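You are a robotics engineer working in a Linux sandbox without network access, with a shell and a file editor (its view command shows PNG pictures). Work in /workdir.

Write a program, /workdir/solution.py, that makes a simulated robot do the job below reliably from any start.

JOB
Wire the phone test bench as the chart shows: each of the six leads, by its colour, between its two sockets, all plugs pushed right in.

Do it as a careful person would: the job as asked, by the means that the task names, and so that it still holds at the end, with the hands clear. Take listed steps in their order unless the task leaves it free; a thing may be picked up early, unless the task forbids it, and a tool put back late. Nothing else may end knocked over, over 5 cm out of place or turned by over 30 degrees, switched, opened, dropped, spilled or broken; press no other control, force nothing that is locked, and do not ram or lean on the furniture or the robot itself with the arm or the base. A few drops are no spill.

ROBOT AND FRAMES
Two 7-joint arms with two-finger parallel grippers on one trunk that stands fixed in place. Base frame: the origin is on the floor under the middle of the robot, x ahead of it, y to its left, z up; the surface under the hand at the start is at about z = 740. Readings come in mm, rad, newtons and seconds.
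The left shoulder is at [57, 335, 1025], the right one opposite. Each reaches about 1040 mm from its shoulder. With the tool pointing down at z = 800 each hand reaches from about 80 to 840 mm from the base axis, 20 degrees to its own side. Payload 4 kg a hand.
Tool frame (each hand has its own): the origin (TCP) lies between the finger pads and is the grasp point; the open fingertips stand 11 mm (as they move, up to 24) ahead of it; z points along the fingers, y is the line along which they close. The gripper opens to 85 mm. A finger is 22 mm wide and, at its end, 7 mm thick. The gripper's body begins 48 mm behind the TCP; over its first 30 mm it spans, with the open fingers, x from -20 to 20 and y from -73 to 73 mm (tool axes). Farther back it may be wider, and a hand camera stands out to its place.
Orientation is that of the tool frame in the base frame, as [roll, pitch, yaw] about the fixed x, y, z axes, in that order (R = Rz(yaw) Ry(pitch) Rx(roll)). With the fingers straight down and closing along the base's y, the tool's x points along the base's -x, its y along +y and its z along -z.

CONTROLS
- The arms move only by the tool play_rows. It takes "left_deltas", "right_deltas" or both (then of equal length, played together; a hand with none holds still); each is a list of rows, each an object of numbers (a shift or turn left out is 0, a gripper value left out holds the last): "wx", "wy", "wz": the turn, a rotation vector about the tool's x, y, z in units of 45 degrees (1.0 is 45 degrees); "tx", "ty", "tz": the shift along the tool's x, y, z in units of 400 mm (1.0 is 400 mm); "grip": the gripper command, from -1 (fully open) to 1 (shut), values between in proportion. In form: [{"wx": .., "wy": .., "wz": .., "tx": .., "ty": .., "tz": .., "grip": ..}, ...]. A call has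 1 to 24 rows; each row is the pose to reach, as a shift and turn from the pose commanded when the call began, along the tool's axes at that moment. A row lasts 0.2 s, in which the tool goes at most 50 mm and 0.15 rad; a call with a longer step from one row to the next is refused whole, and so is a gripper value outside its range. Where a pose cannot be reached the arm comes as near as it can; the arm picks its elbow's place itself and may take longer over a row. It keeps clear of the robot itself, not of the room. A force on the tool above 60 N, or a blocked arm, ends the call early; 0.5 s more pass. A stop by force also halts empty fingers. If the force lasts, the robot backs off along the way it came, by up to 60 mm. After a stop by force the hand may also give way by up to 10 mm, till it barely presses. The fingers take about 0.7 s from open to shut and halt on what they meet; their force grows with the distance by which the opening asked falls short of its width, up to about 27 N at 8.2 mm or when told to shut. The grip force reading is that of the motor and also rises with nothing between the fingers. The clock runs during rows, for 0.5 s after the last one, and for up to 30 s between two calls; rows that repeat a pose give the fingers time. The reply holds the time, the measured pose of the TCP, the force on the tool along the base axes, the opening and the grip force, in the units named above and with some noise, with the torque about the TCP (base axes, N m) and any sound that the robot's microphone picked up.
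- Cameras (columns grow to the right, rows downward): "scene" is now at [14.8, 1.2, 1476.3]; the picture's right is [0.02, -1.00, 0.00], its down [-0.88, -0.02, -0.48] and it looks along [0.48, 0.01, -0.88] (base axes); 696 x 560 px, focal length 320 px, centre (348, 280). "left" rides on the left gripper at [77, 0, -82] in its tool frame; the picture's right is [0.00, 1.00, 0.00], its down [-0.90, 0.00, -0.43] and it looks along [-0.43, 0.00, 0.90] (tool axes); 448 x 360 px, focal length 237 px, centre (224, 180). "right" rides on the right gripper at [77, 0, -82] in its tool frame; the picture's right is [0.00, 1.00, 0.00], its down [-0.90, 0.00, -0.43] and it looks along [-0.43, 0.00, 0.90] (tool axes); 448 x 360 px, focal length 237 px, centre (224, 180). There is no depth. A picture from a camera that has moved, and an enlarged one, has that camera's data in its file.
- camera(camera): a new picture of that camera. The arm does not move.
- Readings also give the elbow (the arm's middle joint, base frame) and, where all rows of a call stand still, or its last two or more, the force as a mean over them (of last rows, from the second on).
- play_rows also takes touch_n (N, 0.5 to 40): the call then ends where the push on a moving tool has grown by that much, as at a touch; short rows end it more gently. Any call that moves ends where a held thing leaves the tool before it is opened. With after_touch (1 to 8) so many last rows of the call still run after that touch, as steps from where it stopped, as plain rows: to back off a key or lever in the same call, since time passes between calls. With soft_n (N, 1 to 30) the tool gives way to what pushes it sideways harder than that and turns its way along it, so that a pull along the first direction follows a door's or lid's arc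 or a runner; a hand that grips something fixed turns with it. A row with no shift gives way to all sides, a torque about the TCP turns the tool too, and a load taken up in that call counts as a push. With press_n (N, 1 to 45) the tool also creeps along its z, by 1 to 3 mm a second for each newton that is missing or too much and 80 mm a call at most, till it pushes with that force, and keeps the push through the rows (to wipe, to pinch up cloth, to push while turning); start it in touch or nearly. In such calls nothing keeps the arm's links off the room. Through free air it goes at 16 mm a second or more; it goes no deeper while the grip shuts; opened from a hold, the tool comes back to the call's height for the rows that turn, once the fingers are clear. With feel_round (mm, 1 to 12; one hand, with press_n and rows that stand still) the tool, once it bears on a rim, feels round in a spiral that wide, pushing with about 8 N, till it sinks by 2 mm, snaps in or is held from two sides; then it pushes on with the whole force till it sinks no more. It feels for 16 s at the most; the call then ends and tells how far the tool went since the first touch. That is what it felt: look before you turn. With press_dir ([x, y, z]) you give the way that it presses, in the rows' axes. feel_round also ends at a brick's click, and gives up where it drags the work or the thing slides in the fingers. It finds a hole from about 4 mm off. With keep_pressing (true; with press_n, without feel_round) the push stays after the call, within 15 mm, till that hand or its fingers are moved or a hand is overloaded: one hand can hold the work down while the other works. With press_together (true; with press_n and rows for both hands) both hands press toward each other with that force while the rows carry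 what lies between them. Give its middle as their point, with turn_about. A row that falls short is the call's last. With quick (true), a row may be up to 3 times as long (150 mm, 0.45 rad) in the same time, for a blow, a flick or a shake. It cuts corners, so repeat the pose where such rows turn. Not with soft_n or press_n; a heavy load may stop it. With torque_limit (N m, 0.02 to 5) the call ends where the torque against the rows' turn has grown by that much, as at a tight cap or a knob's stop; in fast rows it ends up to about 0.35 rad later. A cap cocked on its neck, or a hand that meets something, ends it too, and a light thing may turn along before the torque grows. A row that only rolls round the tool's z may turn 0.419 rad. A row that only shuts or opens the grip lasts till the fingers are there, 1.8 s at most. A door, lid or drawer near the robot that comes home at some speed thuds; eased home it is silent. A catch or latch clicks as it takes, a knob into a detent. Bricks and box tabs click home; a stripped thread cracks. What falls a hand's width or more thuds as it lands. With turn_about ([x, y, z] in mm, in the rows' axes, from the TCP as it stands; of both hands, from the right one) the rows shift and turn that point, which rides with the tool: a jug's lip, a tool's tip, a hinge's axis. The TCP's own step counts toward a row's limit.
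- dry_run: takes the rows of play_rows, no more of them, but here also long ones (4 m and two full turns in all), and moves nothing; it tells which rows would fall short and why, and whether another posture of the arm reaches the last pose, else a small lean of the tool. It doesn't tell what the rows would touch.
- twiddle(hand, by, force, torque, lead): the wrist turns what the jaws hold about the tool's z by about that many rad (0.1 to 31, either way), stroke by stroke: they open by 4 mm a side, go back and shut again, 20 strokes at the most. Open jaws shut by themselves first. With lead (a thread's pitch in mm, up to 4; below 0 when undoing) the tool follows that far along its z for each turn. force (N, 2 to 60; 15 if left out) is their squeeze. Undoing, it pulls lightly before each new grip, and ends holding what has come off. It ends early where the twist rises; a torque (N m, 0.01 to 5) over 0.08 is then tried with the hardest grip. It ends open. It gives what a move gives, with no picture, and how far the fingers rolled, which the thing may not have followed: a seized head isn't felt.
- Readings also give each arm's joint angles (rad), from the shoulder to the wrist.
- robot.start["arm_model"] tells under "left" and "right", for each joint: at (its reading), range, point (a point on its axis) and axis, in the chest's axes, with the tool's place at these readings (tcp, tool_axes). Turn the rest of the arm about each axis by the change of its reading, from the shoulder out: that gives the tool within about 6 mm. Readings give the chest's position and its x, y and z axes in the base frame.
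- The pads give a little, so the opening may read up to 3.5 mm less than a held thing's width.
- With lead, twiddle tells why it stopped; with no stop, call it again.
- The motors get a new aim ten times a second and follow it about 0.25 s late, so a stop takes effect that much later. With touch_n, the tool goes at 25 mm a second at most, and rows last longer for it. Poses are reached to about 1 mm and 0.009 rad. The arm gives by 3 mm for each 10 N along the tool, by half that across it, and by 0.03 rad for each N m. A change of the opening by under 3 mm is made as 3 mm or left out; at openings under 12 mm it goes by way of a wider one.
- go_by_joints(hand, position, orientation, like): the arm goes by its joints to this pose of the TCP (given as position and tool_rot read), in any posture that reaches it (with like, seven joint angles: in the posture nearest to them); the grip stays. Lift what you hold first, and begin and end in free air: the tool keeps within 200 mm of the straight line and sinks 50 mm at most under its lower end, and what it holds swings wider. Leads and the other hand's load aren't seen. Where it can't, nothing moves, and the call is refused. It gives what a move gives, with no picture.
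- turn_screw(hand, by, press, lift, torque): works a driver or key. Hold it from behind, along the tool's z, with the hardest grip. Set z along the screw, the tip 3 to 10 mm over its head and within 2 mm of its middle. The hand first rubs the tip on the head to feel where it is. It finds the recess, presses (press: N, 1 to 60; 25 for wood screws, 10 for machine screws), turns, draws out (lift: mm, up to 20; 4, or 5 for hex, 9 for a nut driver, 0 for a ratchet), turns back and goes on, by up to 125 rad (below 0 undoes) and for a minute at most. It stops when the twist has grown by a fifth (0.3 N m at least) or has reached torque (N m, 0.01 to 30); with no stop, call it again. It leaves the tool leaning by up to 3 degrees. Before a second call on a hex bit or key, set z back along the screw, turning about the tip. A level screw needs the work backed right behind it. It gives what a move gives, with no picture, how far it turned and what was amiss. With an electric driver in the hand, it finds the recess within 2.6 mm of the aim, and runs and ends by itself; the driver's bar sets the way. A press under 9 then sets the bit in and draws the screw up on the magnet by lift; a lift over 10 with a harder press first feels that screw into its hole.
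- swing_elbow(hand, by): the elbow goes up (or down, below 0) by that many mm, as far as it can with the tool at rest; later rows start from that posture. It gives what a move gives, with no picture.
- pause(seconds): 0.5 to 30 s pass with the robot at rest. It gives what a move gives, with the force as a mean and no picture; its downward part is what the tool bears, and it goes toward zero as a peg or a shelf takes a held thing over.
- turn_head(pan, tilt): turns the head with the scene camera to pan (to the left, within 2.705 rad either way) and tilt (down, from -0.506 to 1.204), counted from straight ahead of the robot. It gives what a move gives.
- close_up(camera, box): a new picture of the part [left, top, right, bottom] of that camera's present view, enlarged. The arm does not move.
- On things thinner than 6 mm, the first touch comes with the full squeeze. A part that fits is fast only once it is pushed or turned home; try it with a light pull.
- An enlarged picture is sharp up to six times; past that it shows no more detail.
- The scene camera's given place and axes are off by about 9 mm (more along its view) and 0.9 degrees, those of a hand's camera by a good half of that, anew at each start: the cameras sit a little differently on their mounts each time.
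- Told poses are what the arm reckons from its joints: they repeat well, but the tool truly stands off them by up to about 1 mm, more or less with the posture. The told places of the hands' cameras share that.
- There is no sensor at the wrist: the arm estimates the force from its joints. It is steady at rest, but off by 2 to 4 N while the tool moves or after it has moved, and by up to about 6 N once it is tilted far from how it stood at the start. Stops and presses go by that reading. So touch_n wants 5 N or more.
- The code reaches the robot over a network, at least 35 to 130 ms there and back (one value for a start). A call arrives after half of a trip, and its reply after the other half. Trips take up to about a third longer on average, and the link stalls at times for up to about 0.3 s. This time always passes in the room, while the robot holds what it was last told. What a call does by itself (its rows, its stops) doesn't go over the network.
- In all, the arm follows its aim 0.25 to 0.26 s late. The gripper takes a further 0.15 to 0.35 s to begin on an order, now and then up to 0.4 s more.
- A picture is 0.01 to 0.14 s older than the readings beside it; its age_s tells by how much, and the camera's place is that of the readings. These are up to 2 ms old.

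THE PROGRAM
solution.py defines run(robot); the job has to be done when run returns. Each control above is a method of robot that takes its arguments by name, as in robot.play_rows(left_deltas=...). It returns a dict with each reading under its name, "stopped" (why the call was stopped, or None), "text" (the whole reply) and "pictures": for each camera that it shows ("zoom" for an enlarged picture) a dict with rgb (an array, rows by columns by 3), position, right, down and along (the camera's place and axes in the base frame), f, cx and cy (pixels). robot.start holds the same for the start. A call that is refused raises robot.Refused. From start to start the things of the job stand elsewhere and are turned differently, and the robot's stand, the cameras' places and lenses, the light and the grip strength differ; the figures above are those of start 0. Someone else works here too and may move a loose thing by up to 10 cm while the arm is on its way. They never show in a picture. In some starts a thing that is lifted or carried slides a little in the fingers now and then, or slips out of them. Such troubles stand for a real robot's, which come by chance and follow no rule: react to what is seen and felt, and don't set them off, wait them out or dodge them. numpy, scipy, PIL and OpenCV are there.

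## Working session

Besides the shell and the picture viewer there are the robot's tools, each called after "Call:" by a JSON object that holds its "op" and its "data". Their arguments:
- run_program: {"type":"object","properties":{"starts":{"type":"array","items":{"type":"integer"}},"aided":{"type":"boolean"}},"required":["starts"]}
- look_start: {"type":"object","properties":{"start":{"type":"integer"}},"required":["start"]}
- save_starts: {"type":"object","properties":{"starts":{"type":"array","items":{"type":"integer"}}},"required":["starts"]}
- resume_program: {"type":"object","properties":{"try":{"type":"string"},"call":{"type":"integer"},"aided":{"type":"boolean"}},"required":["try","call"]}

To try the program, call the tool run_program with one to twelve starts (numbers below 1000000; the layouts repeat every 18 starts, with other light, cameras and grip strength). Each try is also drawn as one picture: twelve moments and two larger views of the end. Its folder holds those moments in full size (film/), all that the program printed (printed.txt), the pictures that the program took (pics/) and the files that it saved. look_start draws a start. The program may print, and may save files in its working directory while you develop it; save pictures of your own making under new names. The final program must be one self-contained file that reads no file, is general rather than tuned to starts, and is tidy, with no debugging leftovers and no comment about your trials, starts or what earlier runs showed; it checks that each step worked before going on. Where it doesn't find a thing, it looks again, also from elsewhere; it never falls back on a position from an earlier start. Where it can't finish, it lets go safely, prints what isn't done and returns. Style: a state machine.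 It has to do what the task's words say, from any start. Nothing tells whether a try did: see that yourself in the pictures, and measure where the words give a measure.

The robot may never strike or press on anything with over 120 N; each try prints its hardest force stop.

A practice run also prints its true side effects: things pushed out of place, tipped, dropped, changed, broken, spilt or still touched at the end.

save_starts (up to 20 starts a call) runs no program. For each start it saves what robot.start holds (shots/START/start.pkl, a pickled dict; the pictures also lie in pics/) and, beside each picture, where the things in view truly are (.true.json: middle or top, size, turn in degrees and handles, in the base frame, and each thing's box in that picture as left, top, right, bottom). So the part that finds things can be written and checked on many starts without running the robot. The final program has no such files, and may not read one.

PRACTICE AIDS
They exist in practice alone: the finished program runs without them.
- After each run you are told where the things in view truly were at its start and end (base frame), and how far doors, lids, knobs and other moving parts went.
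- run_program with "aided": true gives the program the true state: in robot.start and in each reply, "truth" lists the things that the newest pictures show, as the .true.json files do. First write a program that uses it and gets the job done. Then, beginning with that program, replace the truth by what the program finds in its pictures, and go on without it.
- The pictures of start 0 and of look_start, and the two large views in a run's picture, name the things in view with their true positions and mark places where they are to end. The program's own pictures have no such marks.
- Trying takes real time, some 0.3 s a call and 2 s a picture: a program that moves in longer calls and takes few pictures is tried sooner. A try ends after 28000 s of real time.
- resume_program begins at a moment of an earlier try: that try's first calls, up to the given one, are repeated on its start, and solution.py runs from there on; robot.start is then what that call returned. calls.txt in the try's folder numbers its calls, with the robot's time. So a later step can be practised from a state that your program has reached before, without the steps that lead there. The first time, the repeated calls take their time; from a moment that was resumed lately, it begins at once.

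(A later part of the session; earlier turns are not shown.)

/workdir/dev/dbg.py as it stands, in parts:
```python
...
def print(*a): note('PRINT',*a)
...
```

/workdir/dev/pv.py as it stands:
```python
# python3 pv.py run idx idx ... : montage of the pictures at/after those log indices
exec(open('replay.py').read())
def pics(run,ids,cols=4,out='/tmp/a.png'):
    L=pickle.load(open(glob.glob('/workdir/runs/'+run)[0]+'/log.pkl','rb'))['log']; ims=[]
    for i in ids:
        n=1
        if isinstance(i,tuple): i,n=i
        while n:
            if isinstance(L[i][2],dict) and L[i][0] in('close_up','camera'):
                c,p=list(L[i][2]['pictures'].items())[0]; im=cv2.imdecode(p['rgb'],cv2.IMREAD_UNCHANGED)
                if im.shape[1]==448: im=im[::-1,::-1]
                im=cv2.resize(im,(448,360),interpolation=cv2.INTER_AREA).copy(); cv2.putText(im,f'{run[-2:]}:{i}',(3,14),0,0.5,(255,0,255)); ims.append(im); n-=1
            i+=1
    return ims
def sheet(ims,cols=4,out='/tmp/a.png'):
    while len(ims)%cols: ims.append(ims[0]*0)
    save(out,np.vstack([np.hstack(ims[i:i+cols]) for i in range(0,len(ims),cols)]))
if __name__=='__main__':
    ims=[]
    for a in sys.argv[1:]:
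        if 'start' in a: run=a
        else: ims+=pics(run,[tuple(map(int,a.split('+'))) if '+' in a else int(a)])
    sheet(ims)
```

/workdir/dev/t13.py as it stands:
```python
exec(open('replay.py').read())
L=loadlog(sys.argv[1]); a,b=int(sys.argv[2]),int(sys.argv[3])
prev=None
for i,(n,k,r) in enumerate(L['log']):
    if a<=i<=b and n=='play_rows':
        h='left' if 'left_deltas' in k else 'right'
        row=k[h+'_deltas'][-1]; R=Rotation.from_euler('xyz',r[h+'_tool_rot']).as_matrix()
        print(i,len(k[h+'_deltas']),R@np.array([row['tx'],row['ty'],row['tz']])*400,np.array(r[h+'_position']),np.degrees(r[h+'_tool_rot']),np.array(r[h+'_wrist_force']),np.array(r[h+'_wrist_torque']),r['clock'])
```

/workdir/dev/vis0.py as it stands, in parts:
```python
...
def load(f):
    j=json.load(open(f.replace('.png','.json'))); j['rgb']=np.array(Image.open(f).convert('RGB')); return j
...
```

```bash
cd /workdir/dev; cat src/30_bench.py; cat replay.py; ls /workdir/runs/014_start13 /workdir/runs/014_start13/*/ | head -60
```

```text
# -------------------------------------------------------------------- the bench

def socket_outline(kind):
    """Points, normals and part numbers of a socket's collar and of its metal rim."""
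    if kind == "banana":
        angles = np.arange(40) * np.pi / 20
        normals = np.tile(np.column_stack([np.cos(angles), np.sin(angles)]), (2, 1))
        return normals * np.repeat([8.45, 3.2], 40)[:, None], normals, np.repeat([0, 2], 40)
    rim = (3.5, 7.3) if kind == "usb_a" else (2.55, 5.45)
    points, normals, parts = [], [], []
    for (part, half), axis, sign in product(enumerate(((7.0, 11.3), rim)), (0, 1), (-1, 1)):
        along, across = np.eye(2)[1 - axis], sign * np.eye(2)[axis]
        for share in np.linspace(-0.8, 0.8, 10):
            points.append((across + share * along) * half)
            normals.append(across)
            parts.append(2 * part + axis)
    return np.array(points), np.array(normals), np.array(parts)


def socket_response(picture, place, kind, reach, step):
    """How well a socket's outline fits at each level shift of up to reach from the place."""
    points, normals, _ = socket_outline(kind)
    half = int(13 / step)
    margin = reach + half * step
    patch = picture.sample(level_grid(place - margin * (X + Y), (2 * margin, 2 * margin), step))
    field = edge_field(patch, 1.1, 0.03)
    stamp = np.zeros((2 * half + 1, 2 * half + 1, 2), np.float32)
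    cells = np.round(points / step).astype(int) + half
    doubled = np.column_stack([normals[:, 1] ** 2 - normals[:, 0] ** 2, 2 * normals[:, 0] * normals[:, 1]])
    np.add.at(stamp, (cells[:, 0], cells[:, 1]), doubled / len(points))
    return cv2.matchTemplate(field, stamp, cv2.TM_CCORR)


def centre_socket(picture, place, kind):
    """The exact middle of a socket that is nearly at the place, or None if it is not clear."""
    points, normals, parts = socket_outline(kind)
    image = cv2.GaussianBlur(picture.rgb.astype(np.float32), (0, 0), 0.7)
    offsets = np.linspace(-1.2, 1.2, 33)
    design = np.column_stack([normals, np.eye(4)[parts]])
    for _ in range(2):
        lines = np.pad(points[:, None] + normals[:, None] * offsets[:, None], ((0, 0), (0, 0), (0, 1)))
        change = np.diff(picture.sample(place + lines, image), axis=1)
        edges = np.where(parts[:, None] < 2, np.linalg.norm(change, axis=-1), np.maximum(-change[..., 2], 0))
        peaks = np.maximum(edges - 0.6 * edges.max(1, keepdims=True), 0) + 1e-9
        found = peaks @ (offsets[1:] + offsets[:-1]) / 2 / peaks.sum(1)
        weights = np.ones(len(points))
        for _ in range(5):
            fit = np.linalg.lstsq(design * weights[:, None], found * weights, rcond=None)[0]
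            weights = 1 / np.hypot(1, (found - design @ fit) / 0.12)
        place = place + np.r_[fit[:2], 0]
    return place if np.median(np.abs(found - design @ fit)) < 0.2 else None


class Bench:
    """Where the row of sockets is.  Sightings of it also calibrate the three cameras."""

    def __init__(self, cameras):
        self.cameras = cameras
        self.origin, self.yaw = None, 0.0
        self.offsets = np.zeros((len(SOCKETS), 3))
        self.sightings = []
        self.misfit = None

    def place(self, name):
        return self.places(self.origin, self.yaw, self.offsets)[list(SOCKETS).index(name)]

    @staticmethod
    def places(origin, yaw, offsets):
        layout = np.array([(0, socket.y, socket.z) for socket in SOCKETS.values()])
        return origin + (layout + offsets) @ turn(Z, yaw).T

    def find_roughly(self, picture):
        """Match the instruments' colours in a view from the head."""
        step, corner, inset = 3.0, np.array([300.0, -650, TABLE_Z + 35]), np.array([70.0, 400, 35])
        view = picture.sample(level_grid(corner, (650, 1300), step)).astype(np.float32)
        model = level_grid(-inset, (170, 810), step)
        paint = np.broadcast_to(np.float32(TABLE_PAINT), model.shape).copy()
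        for case in CASES:
            paint[(model[..., 0] > CASE_FRONT - 15) & (model[..., 0] < case.back)
                  & (model[..., 1] > case.right) & (model[..., 1] < case.left)] = case.paint

        def hues(image):
            logs = np.log(image + 10)
            return logs - 0.7 * logs.mean(-1, keepdims=True)

        match = cv2.matchTemplate(hues(view), hues(paint), cv2.TM_CCOEFF_NORMED)
        cell = np.unravel_index(match.argmax(), match.shape)
        if match.max() < 0.4:
            raise Trouble("the bench is not in view")
        self.origin = corner + np.r_[np.array(cell) * step, 0] + inset * (1, 1, -1)

    def sight(self, camera, picture, reach):
        """Find the sockets in a picture, first all together, then each by itself."""
        step = 0.4
        names = [name for name in SOCKETS if picture.shows(cube_round(self.place(name), (11, 13, 0))).all()]
        if len(names) < 2:
            return 0
        maps = [socket_response(picture, self.place(n), SOCKETS[n].kind, reach, step) for n in names]
        loose = [ndimage.maximum_filter(m, 13) for m in maps]
        spread = np.array([SOCKETS[name].y for name in names])
        spread = (spread - spread.mean()) / max(np.ptp(spread), 1) / step
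        best = None
        for stretch, slant in product((0, -6, 6, -12, 12, -18, 18), (0, -6, 6, -12, 12)):
            shifts = np.round(np.outer(spread, (slant, stretch))).astype(int)
            total = sum(ndimage.shift(m, -s, order=0) for m, s in zip(loose, shifts))
            total = ndimage.uniform_filter(total, 7)
            if best is None or total.max() > best[0]:
                best = total.max(), np.array(np.unravel_index(total.argmax(), total.shape)) + shifts
        count = 0
        for name, response, cell in zip(names, maps, best[1]):
            low = np.clip(cell - 10, 0, len(response) - 1)
            window = response[low[0]:low[0] + 21, low[1]:low[1] + 21]
            peak = low + np.unravel_index(window.argmax(), window.shape)
            place = centre_socket(picture, self.place(name) + np.r_[peak * step - reach, 0], SOCKETS[name].kind)
            if window.max() > 0.4 and place is not None:
                self.sightings.append((camera, list(SOCKETS).index(name), picture, picture.project(place)))
                count += 1
        if count:
            self.adjust()
        return count

    def adjust(self):
        """Fit the cameras' errors and the sockets' places to all sightings."""
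        names = list(self.cameras.error)
        camera = np.array([names.index(s[0]) for s in self.sightings])
        socket = np.array([s[1] for s in self.sightings])
        p, R = (np.array([getattr(s[2].told, part) for s in self.sightings]) for part in "pR")
        seen = np.array([(s[3] - s[2].centre) / s[2].focal for s in self.sightings])
        spread = np.array([[7, 7, 14, 0.012, 0.012, 0.012]] + [[4, 4, 9, 0.007, 0.007, 0.007]] * 2)
        noise = np.where(camera == 0, 0.5, 0.25)[:, None]

        def misses(values):
            errors = values[:18].reshape(3, 6) * spread
            points = self.places(values[18:21], values[21], values[22:].reshape(-1, 3))[socket]
            local = np.einsum("nij,ni->nj", R, points - p) - errors[camera, :3]
            local = Rotation.from_rotvec(-errors[camera, 3:]).apply(local)
            return local[:, :2] - seen * local[:, 2:]

        def residuals(values):
            scaled = misses(values) / noise
            return np.r_[(scaled / (1 + (scaled / 3) ** 2) ** 0.25).ravel(), values[:18],
                         (values[20] - TABLE_Z) / 3, values[21] / 2, values[22:] / 0.3]

        errors = np.array([self.cameras.error[name] for name in names]) / spread
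        values = least_squares(residuals, np.r_[errors.ravel(), self.origin, self.yaw, self.offsets.ravel()],
                               method="lm").x
        self.cameras.error = dict(zip(names, values[:18].reshape(3, 6) * spread))
        self.origin, self.yaw, self.offsets = values[18:21], values[21], values[22:].reshape(-1, 3)
        self.misfit = float(np.percentile(np.linalg.norm(misses(values), axis=1), 80))

    def survey_from_head(self):
        whole = self.cameras.whole("scene")
        self.find_roughly(whole)
        seen = 0
        for middle in (210, -210, 0):
            view = Picture(whole.data, self.cameras.error["scene"])
            picture = self.cameras.enlarge("scene", view, cube_round(self.origin + (0, middle, 45), (40, 165, 20)))
            seen += self.sight("scene", picture, 22)
        if seen < 6:
            raise Trouble("the head's camera does not find the sockets")

    def survey_from_hand(self, arm):
        """Look at the sockets with the wrist turned in several ways, one view of each group."""
        groups = [[(210, 0, 0, 240), (170, 0, -12, 240), (130, -15, -20, 240)],
                  [(150, 55, -5, 230), (190, 45, -15, 230), (110, 30, -25, 230)],
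                  [(-70, 0, -35, 230), (0, -25, -35, 230), (60, 0, -35, 230), (100, 0, -20, 230)],
                  [(90, -60, -10, 290), (150, -50, -15, 290), (40, -45, -25, 290)],
                  [(-190, -35, -30, 240), (-130, -45, -35, 260), (-60, -40, -30, 260), (30, -20, -15, 240)]]
        good_views = 0
        for group in groups:
            for along, yaw, pitch, distance in group:
                target = self.origin + (0, along * arm.side, 50)
                axes = turn(Z, yaw * arm.side) @ turn(Y, pitch) @ DOWN @ arm.mount.R
                if arm.reach(Pose(target - distance * axes[:, 2], axes) @ arm.mount.inverse()):
                    arm.play([arm.aim] * 2)
                    picture = arm.look(cube_round(target, (20, 105, 15)))[0]
                    good_views += self.sight(arm.name, picture, 14 if good_views else 34) >= 2
                    break
        if good_views < 3 or self.misfit > 1.0:
            raise Trouble(f"the {arm.name} camera does not find the sockets")


import pickle,sys,glob,json,time
for f in sorted(glob.glob('/workdir/dev/src/*.py')):
    if 'NOEXEC' not in f: exec(compile(open(f).read(),f,'exec'))
np.set_printoptions(precision=2,suppress=True,linewidth=200)
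def loadlog(d):
    L=pickle.load(open(d+'/log.pkl','rb'))
    for n,k,r in L['log']:
        if isinstance(r,dict) and 'pictures' in r:
            for c,p in r['pictures'].items():
                if p['rgb'].ndim<3: p['rgb']=cv2.imdecode(p['rgb'],cv2.IMREAD_UNCHANGED)
    return L
class Refused(Exception): pass
class Replay:
    Refused=Refused
    def __init__(s,L): s.start=L['start']; s.log=L['log']; s.i=0
    def __getattr__(s,name):
        def call(**k):
            n,kk,r=s.log[s.i]; s.i+=1
            assert n==name,(s.i,n,name)
            if isinstance(r,str): raise Refused(r)
            return r
        return call
def save(f,im): cv2.imwrite(f,np.ascontiguousarray(np.asarray(im).clip(0,255).astype(np.uint8)[...,::-1] if im.ndim==3 else np.asarray(im).clip(0,255).astype(np.uint8)))
/workdir/runs/014_start13:
calls.txt
film
film.png
log.pkl
notes.txt
pics
printed.txt
solution.py

/workdir/runs/014_start13/film/:
00_0s.png
01_60s.png
02_124s.png
03_187s.png
04_289s.png
05_423s.png
06_586s.png
07_694s.png
08_817s.png
09_978s.png
10_1170s.png
11_1291s.png

/workdir/runs/014_start13/pics/:
000_left.json
000_left.png
000_right.json
000_right.png
000_scene.json
000_scene.png
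005_scene.json
005_scene.png
006_zoom.json
006_zoom.png
007_zoom.json
007_zoom.png
008_zoom.json
008_zoom.png
012_zoom.json
012_zoom.png
015_zoom.json
015_zoom.png
020_zoom.json
020_zoom.png
025_zoom.json
025_zoom.png
030_zoom.json
030_zoom.png
037_zoom.json
037_zoom.png
040_zoom.json
040_zoom.png
045_zoom.json
045_zoom.png
050_zoom.json
050_zoom.png
055_zoom.json
055_zoom.png
059_scene.json
```

```bash
cd /workdir/dev; grep -n -A48 "== blue phone usb" ../runs/014_start13/notes.txt | head -60; grep -A40 "== blue phone usb" ../runs/014_start15/notes.txt | tail -42
```

```text
128:== blue phone usb right 45 1.4 [-129.97 -368.65    4.45] -95 floor 0.8 call 290 448.0
129-  fine [-128.1  -370.63    4.68] [-0.01  0.01  1.  ] 0.87 moved [ 1.87 -1.98  0.23]
130-  grip 45 1.4 13.2 [ 0.7  -0.19 -0.  ] 0.99 None [ 2.39 -0.   36.04]
131-  hold [-1.06  0.4  -0.03 -0.01 -0.01 -0.02] 0.56 13.2 [-3.2 -1.1  1.5]
132-  hold [-0.02  0.94 -0.01 -0.1  -0.01 -0.18] 0.51 13.2 [0.9 3.2 0.4]
133-  socket [ 0.3  -0.02 -0.  ] 0.93
134-  rim 1.1 [-1.3  0.6  7.3]
135-  poke 0 0.0 4.0 [ 0.75 -0.17 -0.63] [-1.6  1.8  6.2]
136-  poke 0 0.0 6.5 [ 1.15  0.07 -0.46] [-3.2  2.3  8.3]
137-  poke 1.4 0.0 4.0 [ 0.82 -0.07  0.93] [-0.4  1.7  6.6]
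138-  poke 1.4 0.0 6.5 [ 1.25 -0.07  0.84] [-2.1  1.6 10.2]
139-  poke -1.4 0.0 4.0 [ 0.22 -0.11 -1.67] [-2.8  1.5  6.2]
140-  poke 2.8 0.0 4.0 [ 0.75 -0.04  1.74] [0.4 1.9 6.3]
141-  poke 2.8 0.0 6.5 [ 1.45 -0.12  1.73] [-2.9  1.5  9.3]
142-  poke -2.8 0.0 4.0 [ 0.65  0.03 -3.03] [-2.6  1.7  6.6]
143-  poke -2.8 0.0 6.5 [ 0.6   0.14 -3.23] [-4.7  1.7 11.2]
144-  poke 0.7 0.9 4.0 [0.92 0.64 1.36] [-4.5  1.7  7.2]
145-  poke 0.7 0.9 6.5 [1.25 0.75 1.44] [-3.5  1.5  9.2]
146-  poke 0.7 -0.9 4.0 [ 0.32 -1.71  0.23] [-1.4  2.5  7.4]
147-  poke -0.7 0.9 4.0 [ 0.55  0.83 -0.53] [-1.1  2.6  6.2]
148-  poke -0.7 0.9 6.5 [ 0.5   0.8  -0.63] [-3.1  2.7 10.6]
149-  poke -0.7 -0.9 4.0 [ 0.42 -1.11 -0.87] [-1.6  1.8  7.3]
150-  poke -0.7 -0.9 6.5 [ 0.4  -1.1  -1.03] [-3.3  1.8 11.7]
151-  poke 2.1 0.9 4.0 [0.82 0.72 1.43] [0.6 1.5 5.5]
152-  poke 2.1 0.9 6.5 [1.45 0.89 1.54] [-1.4  0.8  9.2]
153-  poke 2.1 -0.9 4.0 [ 0.43 -1.56  2.23] [-1.6  0.7  6. ]
154-  poke 2.1 -0.9 6.5 [ 0.45 -1.51  2.13] [-3.   0.8  9. ]
155-  poke -2.1 0.9 4.0 [ 0.32  0.52 -1.97] [-1.2  1.1  6.3]
156-  poke -2.1 -0.9 4.0 [ 0.52 -0.98 -2.07] [-2.2  0.7  6.2]
157-  poke -2.1 -0.9 6.5 [ 0.55 -0.97 -2.07] [-3.6  0.9  9.1]
158-  poke 4.2 0.0 4.0 [0.32 0.11 3.73] [-1.6  0.2  6.9]
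159-  poke -4.2 0.0 4.0 [ 0.62 -0.07 -3.87] [-0.7  1.2  7.4]
160-  poke -4.2 0.0 6.5 [ 0.65 -0.06 -3.96] [-2.2  1.4 10.4]
161-PRINT the blue plug does not enter phone usb
162-TROUBLE the blue plug does not enter phone usb 367
163-plugs {'red': [[-51.0, 285.0, 6.0, 115, 0.94]]}
164-== green supply earth left 45 1.2 [-180.88   64.16    5.5 ] -95 floor 4.4 call 377 585.4
165-  fine [-180.96   62.72    5.42] [-0.    0.01  1.  ] 0.87 moved [-0.09 -1.44 -0.08]
166-  grip 45 1.2 11.1 [ 1.59 -0.03  0.  ] 0.94 None [ 2.21  0.   36.29]
167-  hold [ 1.1   0.95 -0.    0.13 -0.01  0.29] 0.64 11.1 [ 1.6 -0.4 -0.4]
168-  hold [-0.15  0.02 -0.02  0.12 -0.02  0.26] 0.48 10.8 [-0.2 -0.8 -0.5]
169-  socket [0.19 1.2  0.  ] 0.97
170-  rim -0.15 [-0.6 -0.9  5.8]
171-  poke 0 0.0 4.0 [ 0.28 -0.29 -0.12] [-1.1 -0.5  6.8]
172-  poke 1.4 0.0 4.0 [ 0.2  -0.17  0.93] [-0.8  0.1  6.1]
173-  poke -1.4 0.0 4.0 [ 3.02  0.36 -2.13] [ 2.1 -1.5  2.2]
174-  poke -1.4 0.0 6.5 [ 4.82  0.11 -2.33] [ 0.7 -0.9  4.9]
175-  push 1.0 [-5.55  0.26  0.12] [-0.3  0.3  9.4]
176-  push -0.5 [-5.2   0.2   0.16] [-1.1  0.4 11.2]
--
244:== blue phone usb right 30 2.9 [-130.33 -364.11    4.45] -165 floor 0.8 call 539 844.7
245-  fine [-132.1  -364.52    5.13] [-0.05 -0.09  0.99] 0.86 moved [-1.77 -0.41  0.68]
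246-  grip 30 2.7 13.2 [-0.15 -0.13 -0.  ] 0.94 None [10.27  0.   31.84]
247-  hold [ 0.68  0.54 -0.02  0.03 -0.01  0.15] 0.55 13.2 [-0.6 -0.5  1.1]
248-  hold [ 0.14  0.28 -0.03 -0.03 -0.01 -0.02] 0.3 12.7 [-1.2  1.8  2.1]
249-  socket [-0.46 -0.16  0.  ] 0.94
250-  rim 0.9 [-2.5  0.8  8.5]
251-  poke 0 0.0 4.0 [ 0.6   0.14 -0.35] [-1.5  3.7  6.9]
252-  poke 0 0.0 6.5 [ 0.96  0.18 -0.21] [-2.4  3.3  9.7]
253-  poke 1.4 0.0 4.0 [ 0.86  0.38 -0.11] [0.  2.3 7.6]
plugs {'red': [[-67.0, 282.0, 5.0, 130, 0.92]], 'blue': [[-80.0, -422.0, 4.0, -110, 0.89]]}
== blue phone usb right 53 3.2 [ -80.46 -421.9     4.45] -110 floor 0.8 call 320 504.9
  fine [ -81.71 -423.5     5.41] [-0.03 -0.05  1.  ] 0.87 moved [-1.26 -1.6   0.96]
  grip 53 3.0 13.1 [-0.27 -0.56 -0.  ] 0.81 None [ 1.81  0.   35.18]
  hold [-0.31  0.45 -0.01 -0.13 -0.01 -0.33] 0.53 13.1 [-2.4 -2.8 -1.8]
  hold [ 0.37  0.16 -0.03 -0.04 -0.   -0.23] 0.52 13.1 [-1.4 -3.6  1.9]
  socket [ 0.48 -0.83 -0.  ] 0.95
  rim -0.1 [-1.2 -5.   8.4]
  poke 0 0.0 4.0 [ 0.8   0.03 -0.53] [-2.6 -5.3  8.9]
  poke 0 0.0 6.5 [ 1.32  0.02 -0.57] [-3.6 -5.5 13.3]
  poke 1.4 0.0 4.0 [ 0.06 -0.05  1.1 ] [-1.6 -4.1 10.4]
  poke -1.4 0.0 4.0 [ 0.56 -0.44 -0.82] [-4.3 -4.1  9.4]
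  poke -1.4 0.0 6.5 [ 1.36 -0.3  -0.7 ] [-3.4 -5.3 12.5]
  poke 2.8 0.0 4.0 [ 0.06 -0.37  2.5 ] [ 0.8 -6.7  9.8]
  poke -2.8 0.0 4.0 [ 0.06 -0.24 -3.2 ] [-0.9 -5.2 11.3]
  poke 0.7 0.9 4.0 [ 0.62  0.87 -0.37] [ 1.1 -3.6  9.9]
  poke 0.7 0.9 6.5 [ 2.02  0.13 -0.17] [-1.8 -4.3 13.4]
  push 0.8 [-4.74  0.04 -0.04] [ 0.  -1.1  9.9]
  push -0.7 [-4.68 -0.09 -0.  ] [-0.7 -1.2 11.7]
  push -2.2 [-4.14  0.17 -0.29] [-0.5 -0.6 14.3]
  push -3.7 [-3.74  0.07 -0.19] [-1.3 -0.7 14.8]
  push -5.2 [-0.3  -0.22 -0.03] [-2.  -0.5 11.3]
  push -6.7 [-0.36 -0.17 -0.02] [-3.2 -0.9 15.3]
  push -8.2 [-0.28 -0.15  0.05] [-3.7 -1.  17.1]
  push -9.7 [-0.26 -0.16 -0.06] [-5.  -1.2 20.8]
  push -11.2 [-0.22 -0.19 -0.05] [-5.7 -1.2 22.7]
  hold [-0.18  0.11 -0.01 -0.   -0.01 -0.09] 0.53 13.1 [ 0.1 -3.6  4.2]
  seated [-0.14 -0.07] 0.82 [(np.float64(0.1), 0.82), (np.float64(1.4), 0.59), (np.float64(4.1), 0.57), (np.float64(5.7), 0.52), (np.float64(7.2), 0.49)]
  withdraw [-0.6 -0.   0.8] None [ 0.1 -3.8  2.4]
plugs {'red': [[-67.0, 282.0, 5.0, 130, 0.92]]}
== green supply earth left 45 1.6 [-146.31   59.34    5.5 ] -80 floor 0.8 call 381 607.6
  fine [-146.35   59.49    4.84] [-0.    0.01  1.  ] 0.9 moved [-0.04  0.15 -0.66]
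  grip 45 1.6 10.9 [ 0.25 -0.62 -0.  ] 0.97 None [ 4.68 -0.   34.  ]
  hold [ 0.71 -0.1   0.01  0.03  0.01  0.02] 0.61 10.9 [ 2.2  2.5 -1.6]
  hold [-0.03  0.72 -0.02 -0.04 -0.01 -0.02] 0.29 11.2 [ 2.3  1.5 -2.7]
  socket [ 0.43  0.53 -0.  ] 0.94
  rim -0.54 [1.  1.9 3.2]
  poke 0 0.0 4.0 [ 2.96 -0.01 -1.44] [5.1 2.1 1. ]
  poke 0 0.0 6.5 [ 4.48 -0.2  -1.7 ] [3.7 1.6 2.4]
  push 1.0 [-5.33  0.14  0.13] [-0.4  0.6 10.8]
  push -0.5 [-5.13  0.19  0.26] [-0.5  0.6 11.5]
  push -2.0 [-4.39  0.19  0.09] [-1.3  0.3 14.6]
```

```bash
cd /workdir/dev; python3 t13.py ../runs/014_start10 530 540; python3 t13.py ../runs/014_start8 472 482; cat e6.py; cat build.sh; grep -h "^plugs" ../runs/014_start{10,8,16,15,7}/notes.txt | cut -c1-200
```

```text
531 7 [ -0.1    0.19 -16.  ] [ 561.5 -397.3  764.7] [179.39 -45.61 -97.23] [-2.2  0.  -0.1] [ 0.03 -0.12  0.14] 832.5
532 1 [0. 0. 0.] [ 561.6 -397.3  764.8] [179.39 -45.61 -97.29] [-2.1  0.1  0. ] [ 0.   -0.12  0.16] 833.8
533 7 [ 0.17 -0.15 50.  ] [ 561.4 -397.6  814.2] [179.39 -45.61 -97.29] [-1.5  0.3 -0.5] [-0.1  -0.17 -0.06] 835.8
535 16 [ 42.82 -15.94  35.51] [ 608.8 -368.2  830. ] [-179.74   44.98  -90.01] [0.5 1.7 1.3] [-0.07  0.15  0.04] 839.8
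536 16 [-18.34  50.29  -9.97] [ 617.1 -343.5  824.3] [-179.91   44.69  -46.64] [1.9 3.4 0.5] [-0.2   0.22  0.47] 842.3
537 20 [-79.     2.76  -3.65] [ 558.2 -395.4  817.6] [179.62 -38.79 -96.89] [-0.7 -0.6  0.2] [ 0.22 -0.18 -0.34] 846.9
538 5 [  3.44  -7.54 -48.68] [ 561.6 -397.   767.4] [179.79 -45.38 -97.52] [-1.8 -0.6  0.2] [ 0.06 -0.21 -0.17] 848.5
539 1 [0. 0. 0.] [ 561.5 -397.   767.5] [179.79 -45.38 -97.52] [-1.9 -0.6  0.2] [ 0.05 -0.2  -0.17] 849.6
540 3 [-0.2 -0.2 60. ] [ 561.8 -397.1  828. ] [179.79 -45.32 -97.52] [-1.1 -0.4  0.2] [ 0.15 -0.07 -0.35] 850.8
472 7 [  2.07   0.17 -63.96] [ 323.  -291.6  781.5] [-179.74  -44.81 -108.12] [ 0.3 -1.8 -0.4] [ 0.14  0.39 -0.38] 719.9
474 7 [ -0.67  -0.24 -16.  ] [ 321.9 -292.1  765.4] [-179.74  -44.81 -108.12] [ 0.8 -2.2 -0.8] [ 0.26  0.4  -0.44] 722.1
475 1 [0. 0. 0.] [ 322.  -292.1  765.5] [-179.74  -44.81 -108.12] [ 1.  -2.3 -0.5] [ 0.33  0.33 -0.43] 723.3
476 7 [ 0.53  0.19 50.  ] [ 323.1 -291.2  815.4] [-179.74  -44.69 -108.12] [-1.6 -1.6 -0.6] [ 0.2   0.26 -0.29] 725.3
478 20 [ -15.01 -123.35   68.1 ] [ 461.1 -265.7  831.7] [-179.91   44.81 -179.91] [ 1.   2.8 -0.4] [-0.03  0.57 -0.49] 730.1
479 9 [38.1   3.55  0.6 ] [ 482.3 -272.1  831.6] [-179.62   45.09 -153.38] [2.4 2.2 1.4] [-0.27  0.64 -0.33] 732.1
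480 20 [-64.25  -8.4  130.03] [ 338.2 -289.3  819.7] [-177.1   -35.07 -117.28] [-0.7 -0.8  0. ] [ 0.29 -0.06 -0.27] 737.3
481 6 [-19.65 -12.26 -47.48] [ 322.3 -292.   769.2] [ 179.62  -44.81 -107.6 ] [ 1.3 -2.5 -1.2] [ 0.3   0.48 -0.39] 739.1
482 1 [0. 0. 0.] [ 322.5 -292.1  769.4] [ 179.62  -44.81 -107.6 ] [ 1.2 -2.4 -1. ] [ 0.31  0.46 -0.38] 740.3
def snap(h):
    cams=h.arm.cameras; whole=Picture(h.whole.data,cams.error['scene'])
    a,b=[h.bench.place(n) for n in CHART[h.plug.colour].sockets]
    cams.enlarge('scene',whole,cube_round((a+b)/2+(-70,0,20),(130,abs(a[1]-b[1])/2+110,30)))
def carry(self):
    lifted, middle, front = self.transfer.carry
    self.whole=self.arm.cameras.whole('scene'); note('FILM',len(self.arm.robot.log)); snap(self)
    self.arm.move(lifted, stride=12, rest=2); self.check_hold(); snap(self)
    for st in lifted.steps_to(middle,3,None)+middle.steps_to(front,3,None):
        self.arm.move(st,stride=20,swing=0.1,rest=0); snap(self)
Handling.carry=carry
_ch=Job.choose
def choose(self):
    if len(self.plugged)>=4: return None
    for c in ('white','blue','black','yellow'): self.plugs[c]=[]
    return _ch(self)
Job.choose=choose
#!/bin/bash
cd /workdir/dev
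if [ "$1" = final ]; then cat src/*.py | grep -v '#DBG' > ../solution.py; else cat src/*.py dbg.py $1 > ../solution.py; fi
python3 -m py_compile ../solution.py && echo built
plugs {}
plugs {'red': [[-40.0, 293.0, 6.0, 105, 0.94]]}
plugs {'red': [[-40.0, 293.0, 6.0, 105, 0.94]], 'white': [[-152.0, 148.0, 4.0, 140, 0.94]]}
plugs {'red': [[-39.0, 295.0, 5.0, 105, 0.94]]}
plugs {'red': [[-39.0, 295.0, 6.0, 105, 0.93]], 'yellow': [[-41.0, 101.0, 6.0, 90, 0.9]]}
plugs {'green': [[-131.0, 379.0, 5.0, 175, 0.92]], 'red': [[-39.0, 295.0, 5.0, 105, 0.94]], 'yellow': [[-40.0, 101.0, 5.0, 90, 0.9]]}
plugs {'red': [[-39.0, 295.0, 5.0, 105, 0.93]], 'yellow': [[-40.0, 101.0, 5.0, 90, 0.9]]}
plugs {'red': [[-39.0, 295.0, 6.0, 105, 0.93]], 'yellow': [[-41.0, 102.0, 6.0, 90, 0.92]], 'black': [[-92.0, 303.0, 6.0, 95, 0.8]]}
plugs {'red': [[-39.0, 295.0, 6.0, 105, 0.93]], 'yellow': [[-41.0, 104.0, 6.0, 90, 0.91]]}
plugs {'red': [[-39.0, 295.0, 6.0, 105, 0.93]], 'yellow': [[-41.0, 104.0, 6.0, 90, 0.9]], 'blue': [[-50.0, -427.0, 4.0, -95, 0.88]]}
plugs {'red': [[-39.0, 295.0, 6.0, 105, 0.93]], 'yellow': [[-42.0, 106.0, 6.0, 90, 0.91]], 'blue': [[-54.0, -428.0, 4.0, -120, 0.9]]}
plugs {'red': [[-39.0, 295.0, 6.0, 105, 0.93]], 'yellow': [[-43.0, 108.0, 6.0, 90, 0.9]], 'blue': [[-55.0, -427.0, 4.0, -125, 0.91]]}
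plugs {'red': [[-39.0, 295.0, 6.0, 105, 0.93]], 'yellow': [[-43.0, 111.0, 6.0, 90, 0.88]], 'blue': [[-57.0, -427.0, 4.0, -125, 0.92]]}
plugs {}
plugs {'red': [[-54.0, 281.0, 6.0, 110, 0.94]]}
plugs {'red': [[-54.0, 281.0, 6.0, 110, 0.94]], 'yellow': [[-83.0, 104.0, 6.0, 110, 0.94]]}
plugs {'red': [[-54.0, 281.0, 6.0, 110, 0.94]]}
plugs {'red': [[-56.0, 281.0, 5.0, 110, 0.93]], 'white': [[-64.0, -174.0, 4.0, -105, 0.92]]}
plugs {'red': [[-56.0, 281.0, 6.0, 110, 0.93]]}
plugs {'red': [[-56.0, 281.0, 6.0, 110, 0.93]], 'blue': [[-102.0, -405.0, 4.0, -120, 0.89]]}
plugs {'green': [[-155.0, 167.0, 6.0, -155, 0.87]], 'red': [[-56.0, 281.0, 6.0, 110, 0.93]], 'blue': [[-102.0, -406.0, 4.0, -120, 0.9]]}
plugs {'red': [[-56.0, 281.0, 6.0, 110, 0.93]], 'blue': [[-102.0, -406.0, 4.0, -120, 0.9]]}
plugs {'red': [[-56.0, 281.0, 6.0, 110, 0.94]], 'blue': [[-102.0, -405.0, 4.0, -120, 0.9]], 'black': [[-199.0, -317.0, 6.0, -110, 0.79]]}
plugs {'red': [[-56.0, 281.0, 6.0, 110, 0.93]], 'blue': [[-102.0, -405.0, 4.0, -120, 0.9]], 'black': [[-196.0, -318.0, 6.0, -115, 0.73]]}
plugs {'red': [[-56.0, 281.0, 6.0, 110, 0.93]], 'blue': [[-102.0, -406.0, 4.0, -120, 0.9]], 'black': [[-197.0, -318.0, 6.0, -125, 0.74]]}
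plugs {'red': [[-56.0, 281.0, 6.0, 110, 0.93]], 'blue': [[-102.0, -406.0, 4.0, -120, 0.9]], 'black': [[-195.0, -317.0, 6.0, -130, 0.74]]}
plugs {}
plugs {'red': [[-54.0, 282.0, 6.0, 110, 0.94]]}
plugs {'red': [[-54.0, 282.0, 6.0, 110, 0.95]], 'yellow': [[-70.0, -246.0, 6.0, -100, 0.89]]}
plugs {'red': [[-54.0, 282.0, 6.0, 110, 0.94]]}
plugs {'red': [[-57.0, 281.0, 6.0, 115, 0.92]], 'white': [[-110.0, -163.0, 4.0, -125, 0.86]]}
plugs {'red': [[-57.0, 282.0, 6.0, 115, 0.92]]}
plugs {'red': [[-57.0, 281.0, 6.0, 115, 0.93]], 'blue': [[-46.0, -426.0, 4.0, -95, 0.84]]}
plugs {'green': [[-127.0, 385.0, 6.0, 160, 0.9]], 'red': [[-57.0, 281.0, 6.0, 115, 0.93]], 'blue': [[-46.0, -426.0, 4.0, -95, 0.84]]}
plugs {'red': [[-57.0, 281.0, 6.0, 115, 0.93]], 'blue': [[-46.0, -426.0, 4.0, -95, 0.84]]}
plugs {'red': [[-57.0, 281.0, 6.0, 115, 0.93]], 'blue': [[-46.0, -426.0, 4.0, -95, 0.84]], 'black': [[-220.0, -312.0, 6.0, -110, 0.75]]}
plugs {'red': [[-57.0, 281.0, 6.0, 115, 0.92]], 'blue': [[-47.0, -430.0, 4.0, -95, 0.84]]}
plugs {}
plugs {'red': [[-66.0, 280.0, 5.0, 120, 0.92]]}
plugs {'red': [[-66.0, 280.0, 5.0, 120, 0.92]], 'white': [[-210.0, 59.0, 4.0, 165, 0.95]]}
plugs {'red': [[-67.0, 282.0, 5.0, 130, 0.92]]}
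plugs {'red': [[-67.0, 282.0, 6.0, 130, 0.92]], 'blue': [[-81.0, -421.0, 4.0, -110, 0.9]]}
plugs {'red': [[-67.0, 282.0, 5.0, 130, 0.92]], 'blue': [[-80.0, -422.0, 4.0, -110, 0.89]]}
plugs {'red': [[-67.0, 282.0, 5.0, 130, 0.92]]}
plugs {'green': [[-153.0, 365.0, 5.0, 180, 0.9]], 'red': [[-67.0, 282.0, 5.0, 130, 0.92]]}
plugs {'red': [[-67.0, 282.0, 5.0, 130, 0.92]]}
plugs {'red': [[-67.0, 282.0, 5.0, 130, 0.91]], 'black': [[-228.0, 262.0, 5.0, 110, 0.78]]}
plugs {'red': [[-67.0, 280.0, 5.0, 130, 0.92]]}
plugs {}
plugs {'red': [[-56.0, 285.0, 6.0, 110, 0.94]]}
plugs {'red': [[-60.0, 283.0, 6.0, 120, 0.92]], 'white': [[-62.0, -175.0, 4.0, -105, 0.91]]}
plugs {'red': [[-60.0, 283.0, 6.0, 120, 0.93]]}
plugs {'red': [[-60.0, 283.0, 6.0, 120, 0.93]], 'yellow': [[-40.0, 101.0, 6.0, 90, 0.91]]}
plugs {'red': [[-60.0, 283.0, 6.0, 120, 0.93]], 'yellow': [[-42.0, 108.0, 6.0, 90, 0.9]], 'blue': [[-151.0, -317.0, 4.0, -160, 0.87]]}
plugs {'red': [[-60.0, 283.0, 6.0, 120, 0.93]], 'yellow': [[-42.0, 108.0, 6.0, 90, 0.9]], 'blue': [[-151.0, -317.0, 4.0, -160, 0.88]]}
plugs {'red': [[-60.0, 283.0, 6.0, 120, 0.92]], 'yellow': [[-43.0, 109.0, 6.0, 90, 0.91]], 'blue': [[-153.0, -318.0, 4.0, -160, 0.87]]}
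plugs {'green': [[-117.0, 393.0, 6.0, 170, 0.93]], 'red': [[-60.0, 283.0, 6.0, 120, 0.93]], 'yellow': [[-43.0, 110.0, 6.0, 90, 0.91]], 'blue': [[-153.0, -318.0, 4.0, -160, 0.88]]}
plugs {'red': [[-60.0, 283.0, 6.0, 120, 0.93]], 'yellow': [[-43.0, 109.0, 6.0, 90, 0.91]], 'blue': [[-153.0, -318.0, 4.0, -160, 0.87]]}
plugs {'red': [[-60.0, 283.0, 6.0, 120, 0.93]], 'yellow': [[-44.0, 114.0, 6.0, 90, 0.89]], 'blue': [[-168.0, -327.0, 4.0, -160, 0.89]], 'black': [[-240.0, 256.0, 6.0, 110, 0.82]]}
plugs {'red': [[-60.0, 283.0, 6.0, 120, 0.93]], 'yellow': [[-44.0, 114.0, 6.0, 90, 0.89]], 'blue': [[-168.0, -327.0, 4.0, -160, 0.88]]}
plugs {'red': [[-60.0, 283.0, 6.0, 120, 0.92]], 'yellow': [[-44.0, 114.0, 6.0, 90, 0.89]], 'blue': [[-168.0, -327.0, 4.0, -160, 0.89]]}
```

```bash
cd /workdir/dev; python3 pv.py 014_start13 297+3 014_start15 328+4 014_start13 547
```

```text
(no output)
```

View /tmp/a.png

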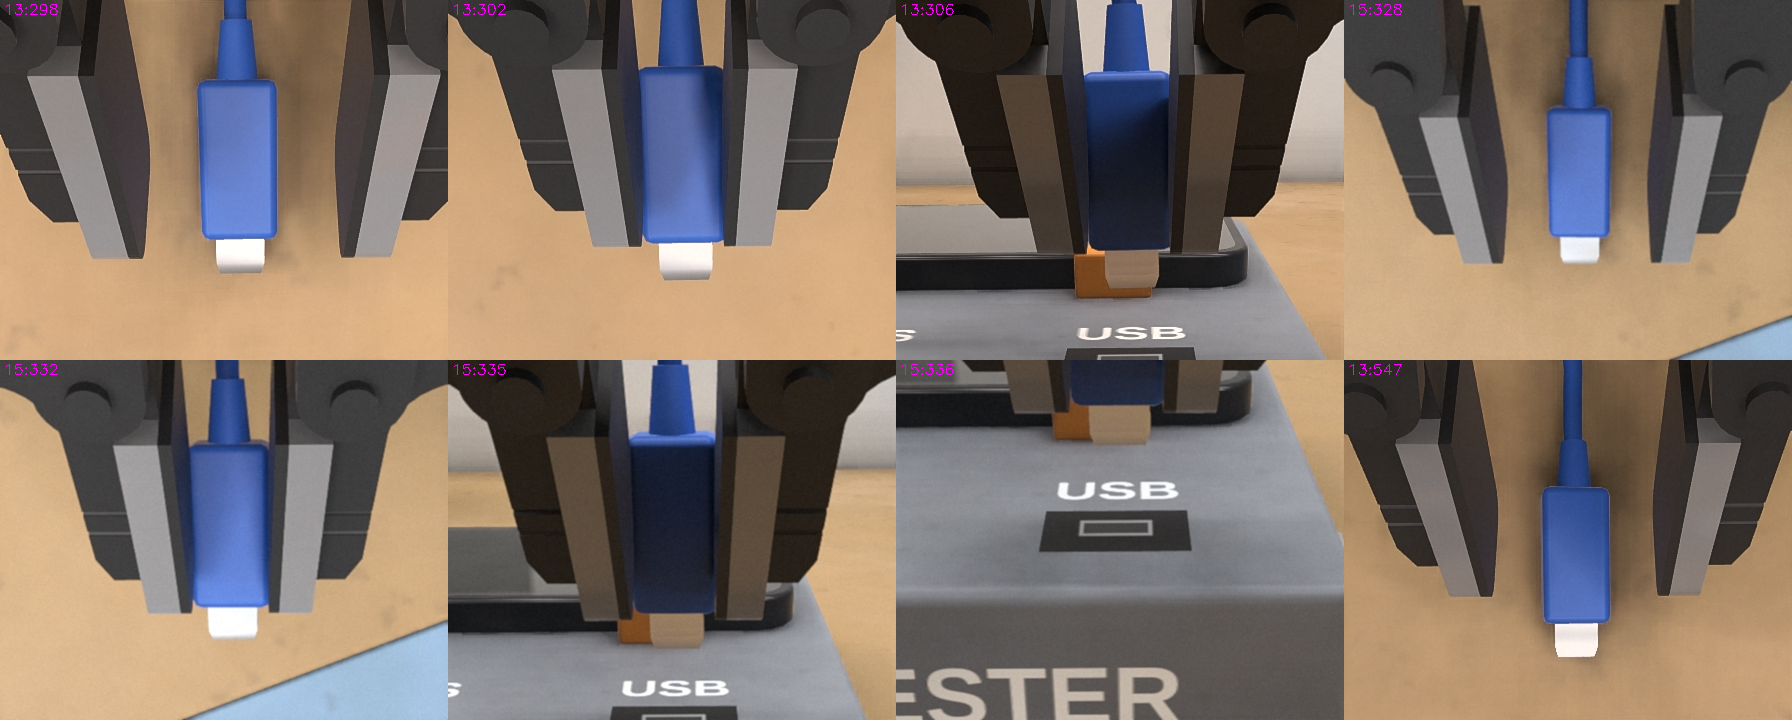

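```bash
cd /workdir/dev; cat > t15.py <<'E'
exec(open('replay.py').read())
L=pickle.load(open(glob.glob('/workdir/runs/'+sys.argv[1])[0]+'/log.pkl','rb'))
for i in map(int,sys.argv[2:]):
    n,k,r=L['log'][i]; print(i,n,r['text'][:900] if isinstance(r,dict) else r)
E
python3 t15.py 014_start10 535 536 537;  python3 t15.py 014_start8 478 479 480; head -5 ../runs/014_start10/calls.txt; grep -l "pickle.load" e*.py; python3 -c "
import pickle
L=pickle.load(open('/workdir/runs/014_start10/log.pkl','rb')); print(L['start']['arm_model']['right']['range'])"
```

```text
535 play_rows clock: 839.8
left_position: [383.8, 586.8, 1094.6]
left_tool_rot: [3.138, 0.002, -0.794]
left_wrist_force: [-1.2, 2.0, 2.2]
left_wrist_torque: [-0.27, -0.41, 0.16]
left_finger_gap: 22.9
left_finger_force: 0.0
left_joint angles: [-1.066, 0.288, -0.545, 1.405, 0.15, 1.492, 1.321]
left_elbow: [111.2, 434.9, 1428.9]
right_position: [608.8, -368.2, 830.0]
right_tool_rot: [-3.137, 0.785, -1.571]
right_wrist_force: [0.5, 1.7, 1.3]
right_wrist_torque: [-0.07, 0.15, 0.04]
right_finger_gap: 8.8
right_finger_force: 29.6
right_joint angles: [-0.567, 1.042, -0.26, 1.216, -0.515, 1.276, -0.929]
right_elbow: [362.8, -528.9, 1237.9]
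right joints allow a turn about the tool's z of: [2.443, -4.887]
chest position: [0.0, -0.0, 1024.9]
chest axes: [[1.0, 0.0, 0.0], [0.0, 1.0, 0.0], [0.0, 0.0, 1.0]]
head pan, tilt: [0.002, 0.948]
536 play_rows clock: 842.3
left_position: [383.8, 586.9, 1094.6]
left_tool_rot: [3.138, 0.002, -0.794]
left_wrist_force: [-1.6, 1.3, 1.4]
left_wrist_torque: [-0.2, -0.44, 0.2]
left_finger_gap: 22.9
left_finger_force: 0.0
left_joint angles: [-1.066, 0.29, -0.545, 1.405, 0.15, 1.492, 1.321]
left_elbow: [111.2, 434.9, 1428.9]
right_position: [617.1, -343.5, 824.3]
right_tool_rot: [-3.14, 0.78, -0.814]
right_wrist_force: [1.9, 3.4, 0.5]
right_wrist_torque: [-0.2, 0.22, 0.47]
right_finger_gap: 8.8
right_finger_force: 30.4
right_joint angles: [-0.3, 1.449, -0.532, 0.284, 0.024, 2.053, -0.756]
right_elbow: [457.0, -459.0, 1080.0]
right hand out of reach, approached as far as the arm can: row 8 (row 8: joint 6 at its end (1 is at the shoulder); short by 5.0 mm and 0.14 rad)
right joints allow a turn about the tool's z of: [2.269, -3.84]
chest position: [0.0, -0.0, 1024.9]
chest axes: [[1.0, 0.0, 0.0], [0.0, 1
537 play_rows clock: 846.9
left_position: [383.7, 586.8, 1094.7]
left_tool_rot: [3.138, 0.002, -0.794]
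left_wrist_force: [-1.0, 0.7, 0.8]
left_wrist_torque: [-0.03, -0.35, 0.07]
left_finger_gap: 22.9
left_finger_force: 0.0
left_joint angles: [-1.066, 0.288, -0.545, 1.407, 0.15, 1.491, 1.321]
left_elbow: [111.2, 434.9, 1428.9]
right_position: [558.2, -395.4, 817.6]
right_tool_rot: [3.135, -0.677, -1.691]
right_wrist_force: [-0.7, -0.6, 0.2]
right_wrist_torque: [0.22, -0.18, -0.34]
right_finger_gap: 8.8
right_finger_force: 29.8
right_joint angles: [0.374, 0.894, 0.236, 1.518, 0.525, 1.054, -2.231]
right_elbow: [368.0, -214.9, 1286.9]
right joints allow a turn about the tool's z of: [2.094, -5.76]
chest position: [0.0, -0.0, 1024.9]
chest axes: [[1.0, 0.0, 0.0], [0.0, 1.0, 0.0], [0.0, 0.0, 1.0]]
head pan, tilt: [0.002, 0.948]
478 play_rows clock: 730.1
left_position: [461.1, -265.7, 831.7]
left_tool_rot: [-3.14, 0.782, -3.14]
left_wrist_force: [1.0, 2.8, -0.4]
left_wrist_torque: [-0.03, 0.57, -0.49]
left_finger_gap: 12.8
left_finger_force: 35.9
left_joint angles: [0.969, 1.183, -0.737, 1.108, 1.569, 1.337, 1.147]
left_elbow: [285.8, 13.9, 1188.1]
right_position: [384.4, -586.8, 1095.3]
right_tool_rot: [-3.14, 0.003, 0.794]
right_wrist_force: [-0.2, -0.9, 4.5]
right_wrist_torque: [0.02, 0.09, 0.06]
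right_finger_gap: 22.8
right_finger_force: 0.0
right_joint angles: [-1.082, 0.291, -0.571, 1.405, 0.161, 1.492, 1.312]
right_elbow: [110.0, -437.0, 1429.0]
left joints allow a turn about the tool's z of: [1.92, -4.189]
chest position: [-0.2, -0.0, 1024.8]
chest axes: [[1.0, 0.0, 0.0], [0.0, 1.0, 0.0], [0.0, 0.0, 1.0]]
head pan, tilt: [-0.002, 0.949]
479 play_rows clock: 732.1
left_position: [482.3, -272.1, 831.6]
left_tool_rot: [-3.135, 0.787, -2.677]
left_wrist_force: [2.4, 2.2, 1.4]
left_wrist_torque: [-0.27, 0.64, -0.33]
left_finger_gap: 12.8
left_finger_force: 36.1
left_joint angles: [1.239, 1.52, -0.679, 0.079, 1.456, 1.686, 1.433]
left_elbow: [203.0, -65.0, 1050.1]
left hand out of reach, approached as far as the arm can: row 5 (row 5: joint 4 at its end (1 is at the shoulder); short by 6.0 mm and 0.105 rad)
right_position: [384.4, -586.8, 1095.3]
right_tool_rot: [3.141, 0.003, 0.794]
right_wrist_force: [-0.7, -1.0, 4.6]
right_wrist_torque: [0.1, 0.1, -0.05]
right_finger_gap: 22.8
right_finger_force: 0.0
right_joint angles: [-1.082, 0.291, -0.571, 1.405, 0.161, 1.492, 1.312]
right_elbow: [110.0, -437.0, 1429.0]
left joints allow a turn about the tool's z of: [1.571, -4.363]
chest position: [-0.2, -0.0, 1024.8]
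chest axes: [[1.0, 0.0, 0.0], 
480 play_rows clock: 737.3
left_position: [338.2, -289.3, 819.7]
left_tool_rot: [-3.091, -0.612, -2.047]
left_wrist_force: [-0.7, -0.8, 0.0]
left_wrist_torque: [0.29, -0.06, -0.27]
left_finger_gap: 12.8
left_finger_force: 36.5
left_joint angles: [0.419, 1.251, -1.154, 1.346, 0.85, 0.693, 0.574]
left_elbow: [426.9, 176.1, 1162.8]
right_position: [384.4, -586.8, 1095.2]
right_tool_rot: [-3.14, 0.003, 0.794]
right_wrist_force: [-0.4, -1.4, 4.9]
right_wrist_torque: [0.15, -0.12, 0.04]
right_finger_gap: 22.8
right_finger_force: 0.0
right_joint angles: [-1.082, 0.291, -0.571, 1.405, 0.161, 1.492, 1.312]
right_elbow: [110.0, -437.0, 1429.0]
left joints allow a turn about the tool's z of: [2.618, -4.887]
chest position: [-0.2, -0.0, 1024.8]
chest axes: [[1.0, 0.0, 0.0], [0.0, 1.0, 0.0], [0.0, 0.0, 1.0]]
head pan, tilt: [-0.002, 0.949]
1 3.9 s go_by_joints
2 8.0 s go_by_joints
3 9.2 s turn_head
4 9.2 s camera
5 9.3 s close_up
[[-3.05433, 3.05433], [-2.19911, 2.19911], [-3.05433, 3.05433], [0.03491, 2.53073], [-3.05433, 3.05433], [-2.04204, 2.04204], [-3.05433, 3.05433]]
```

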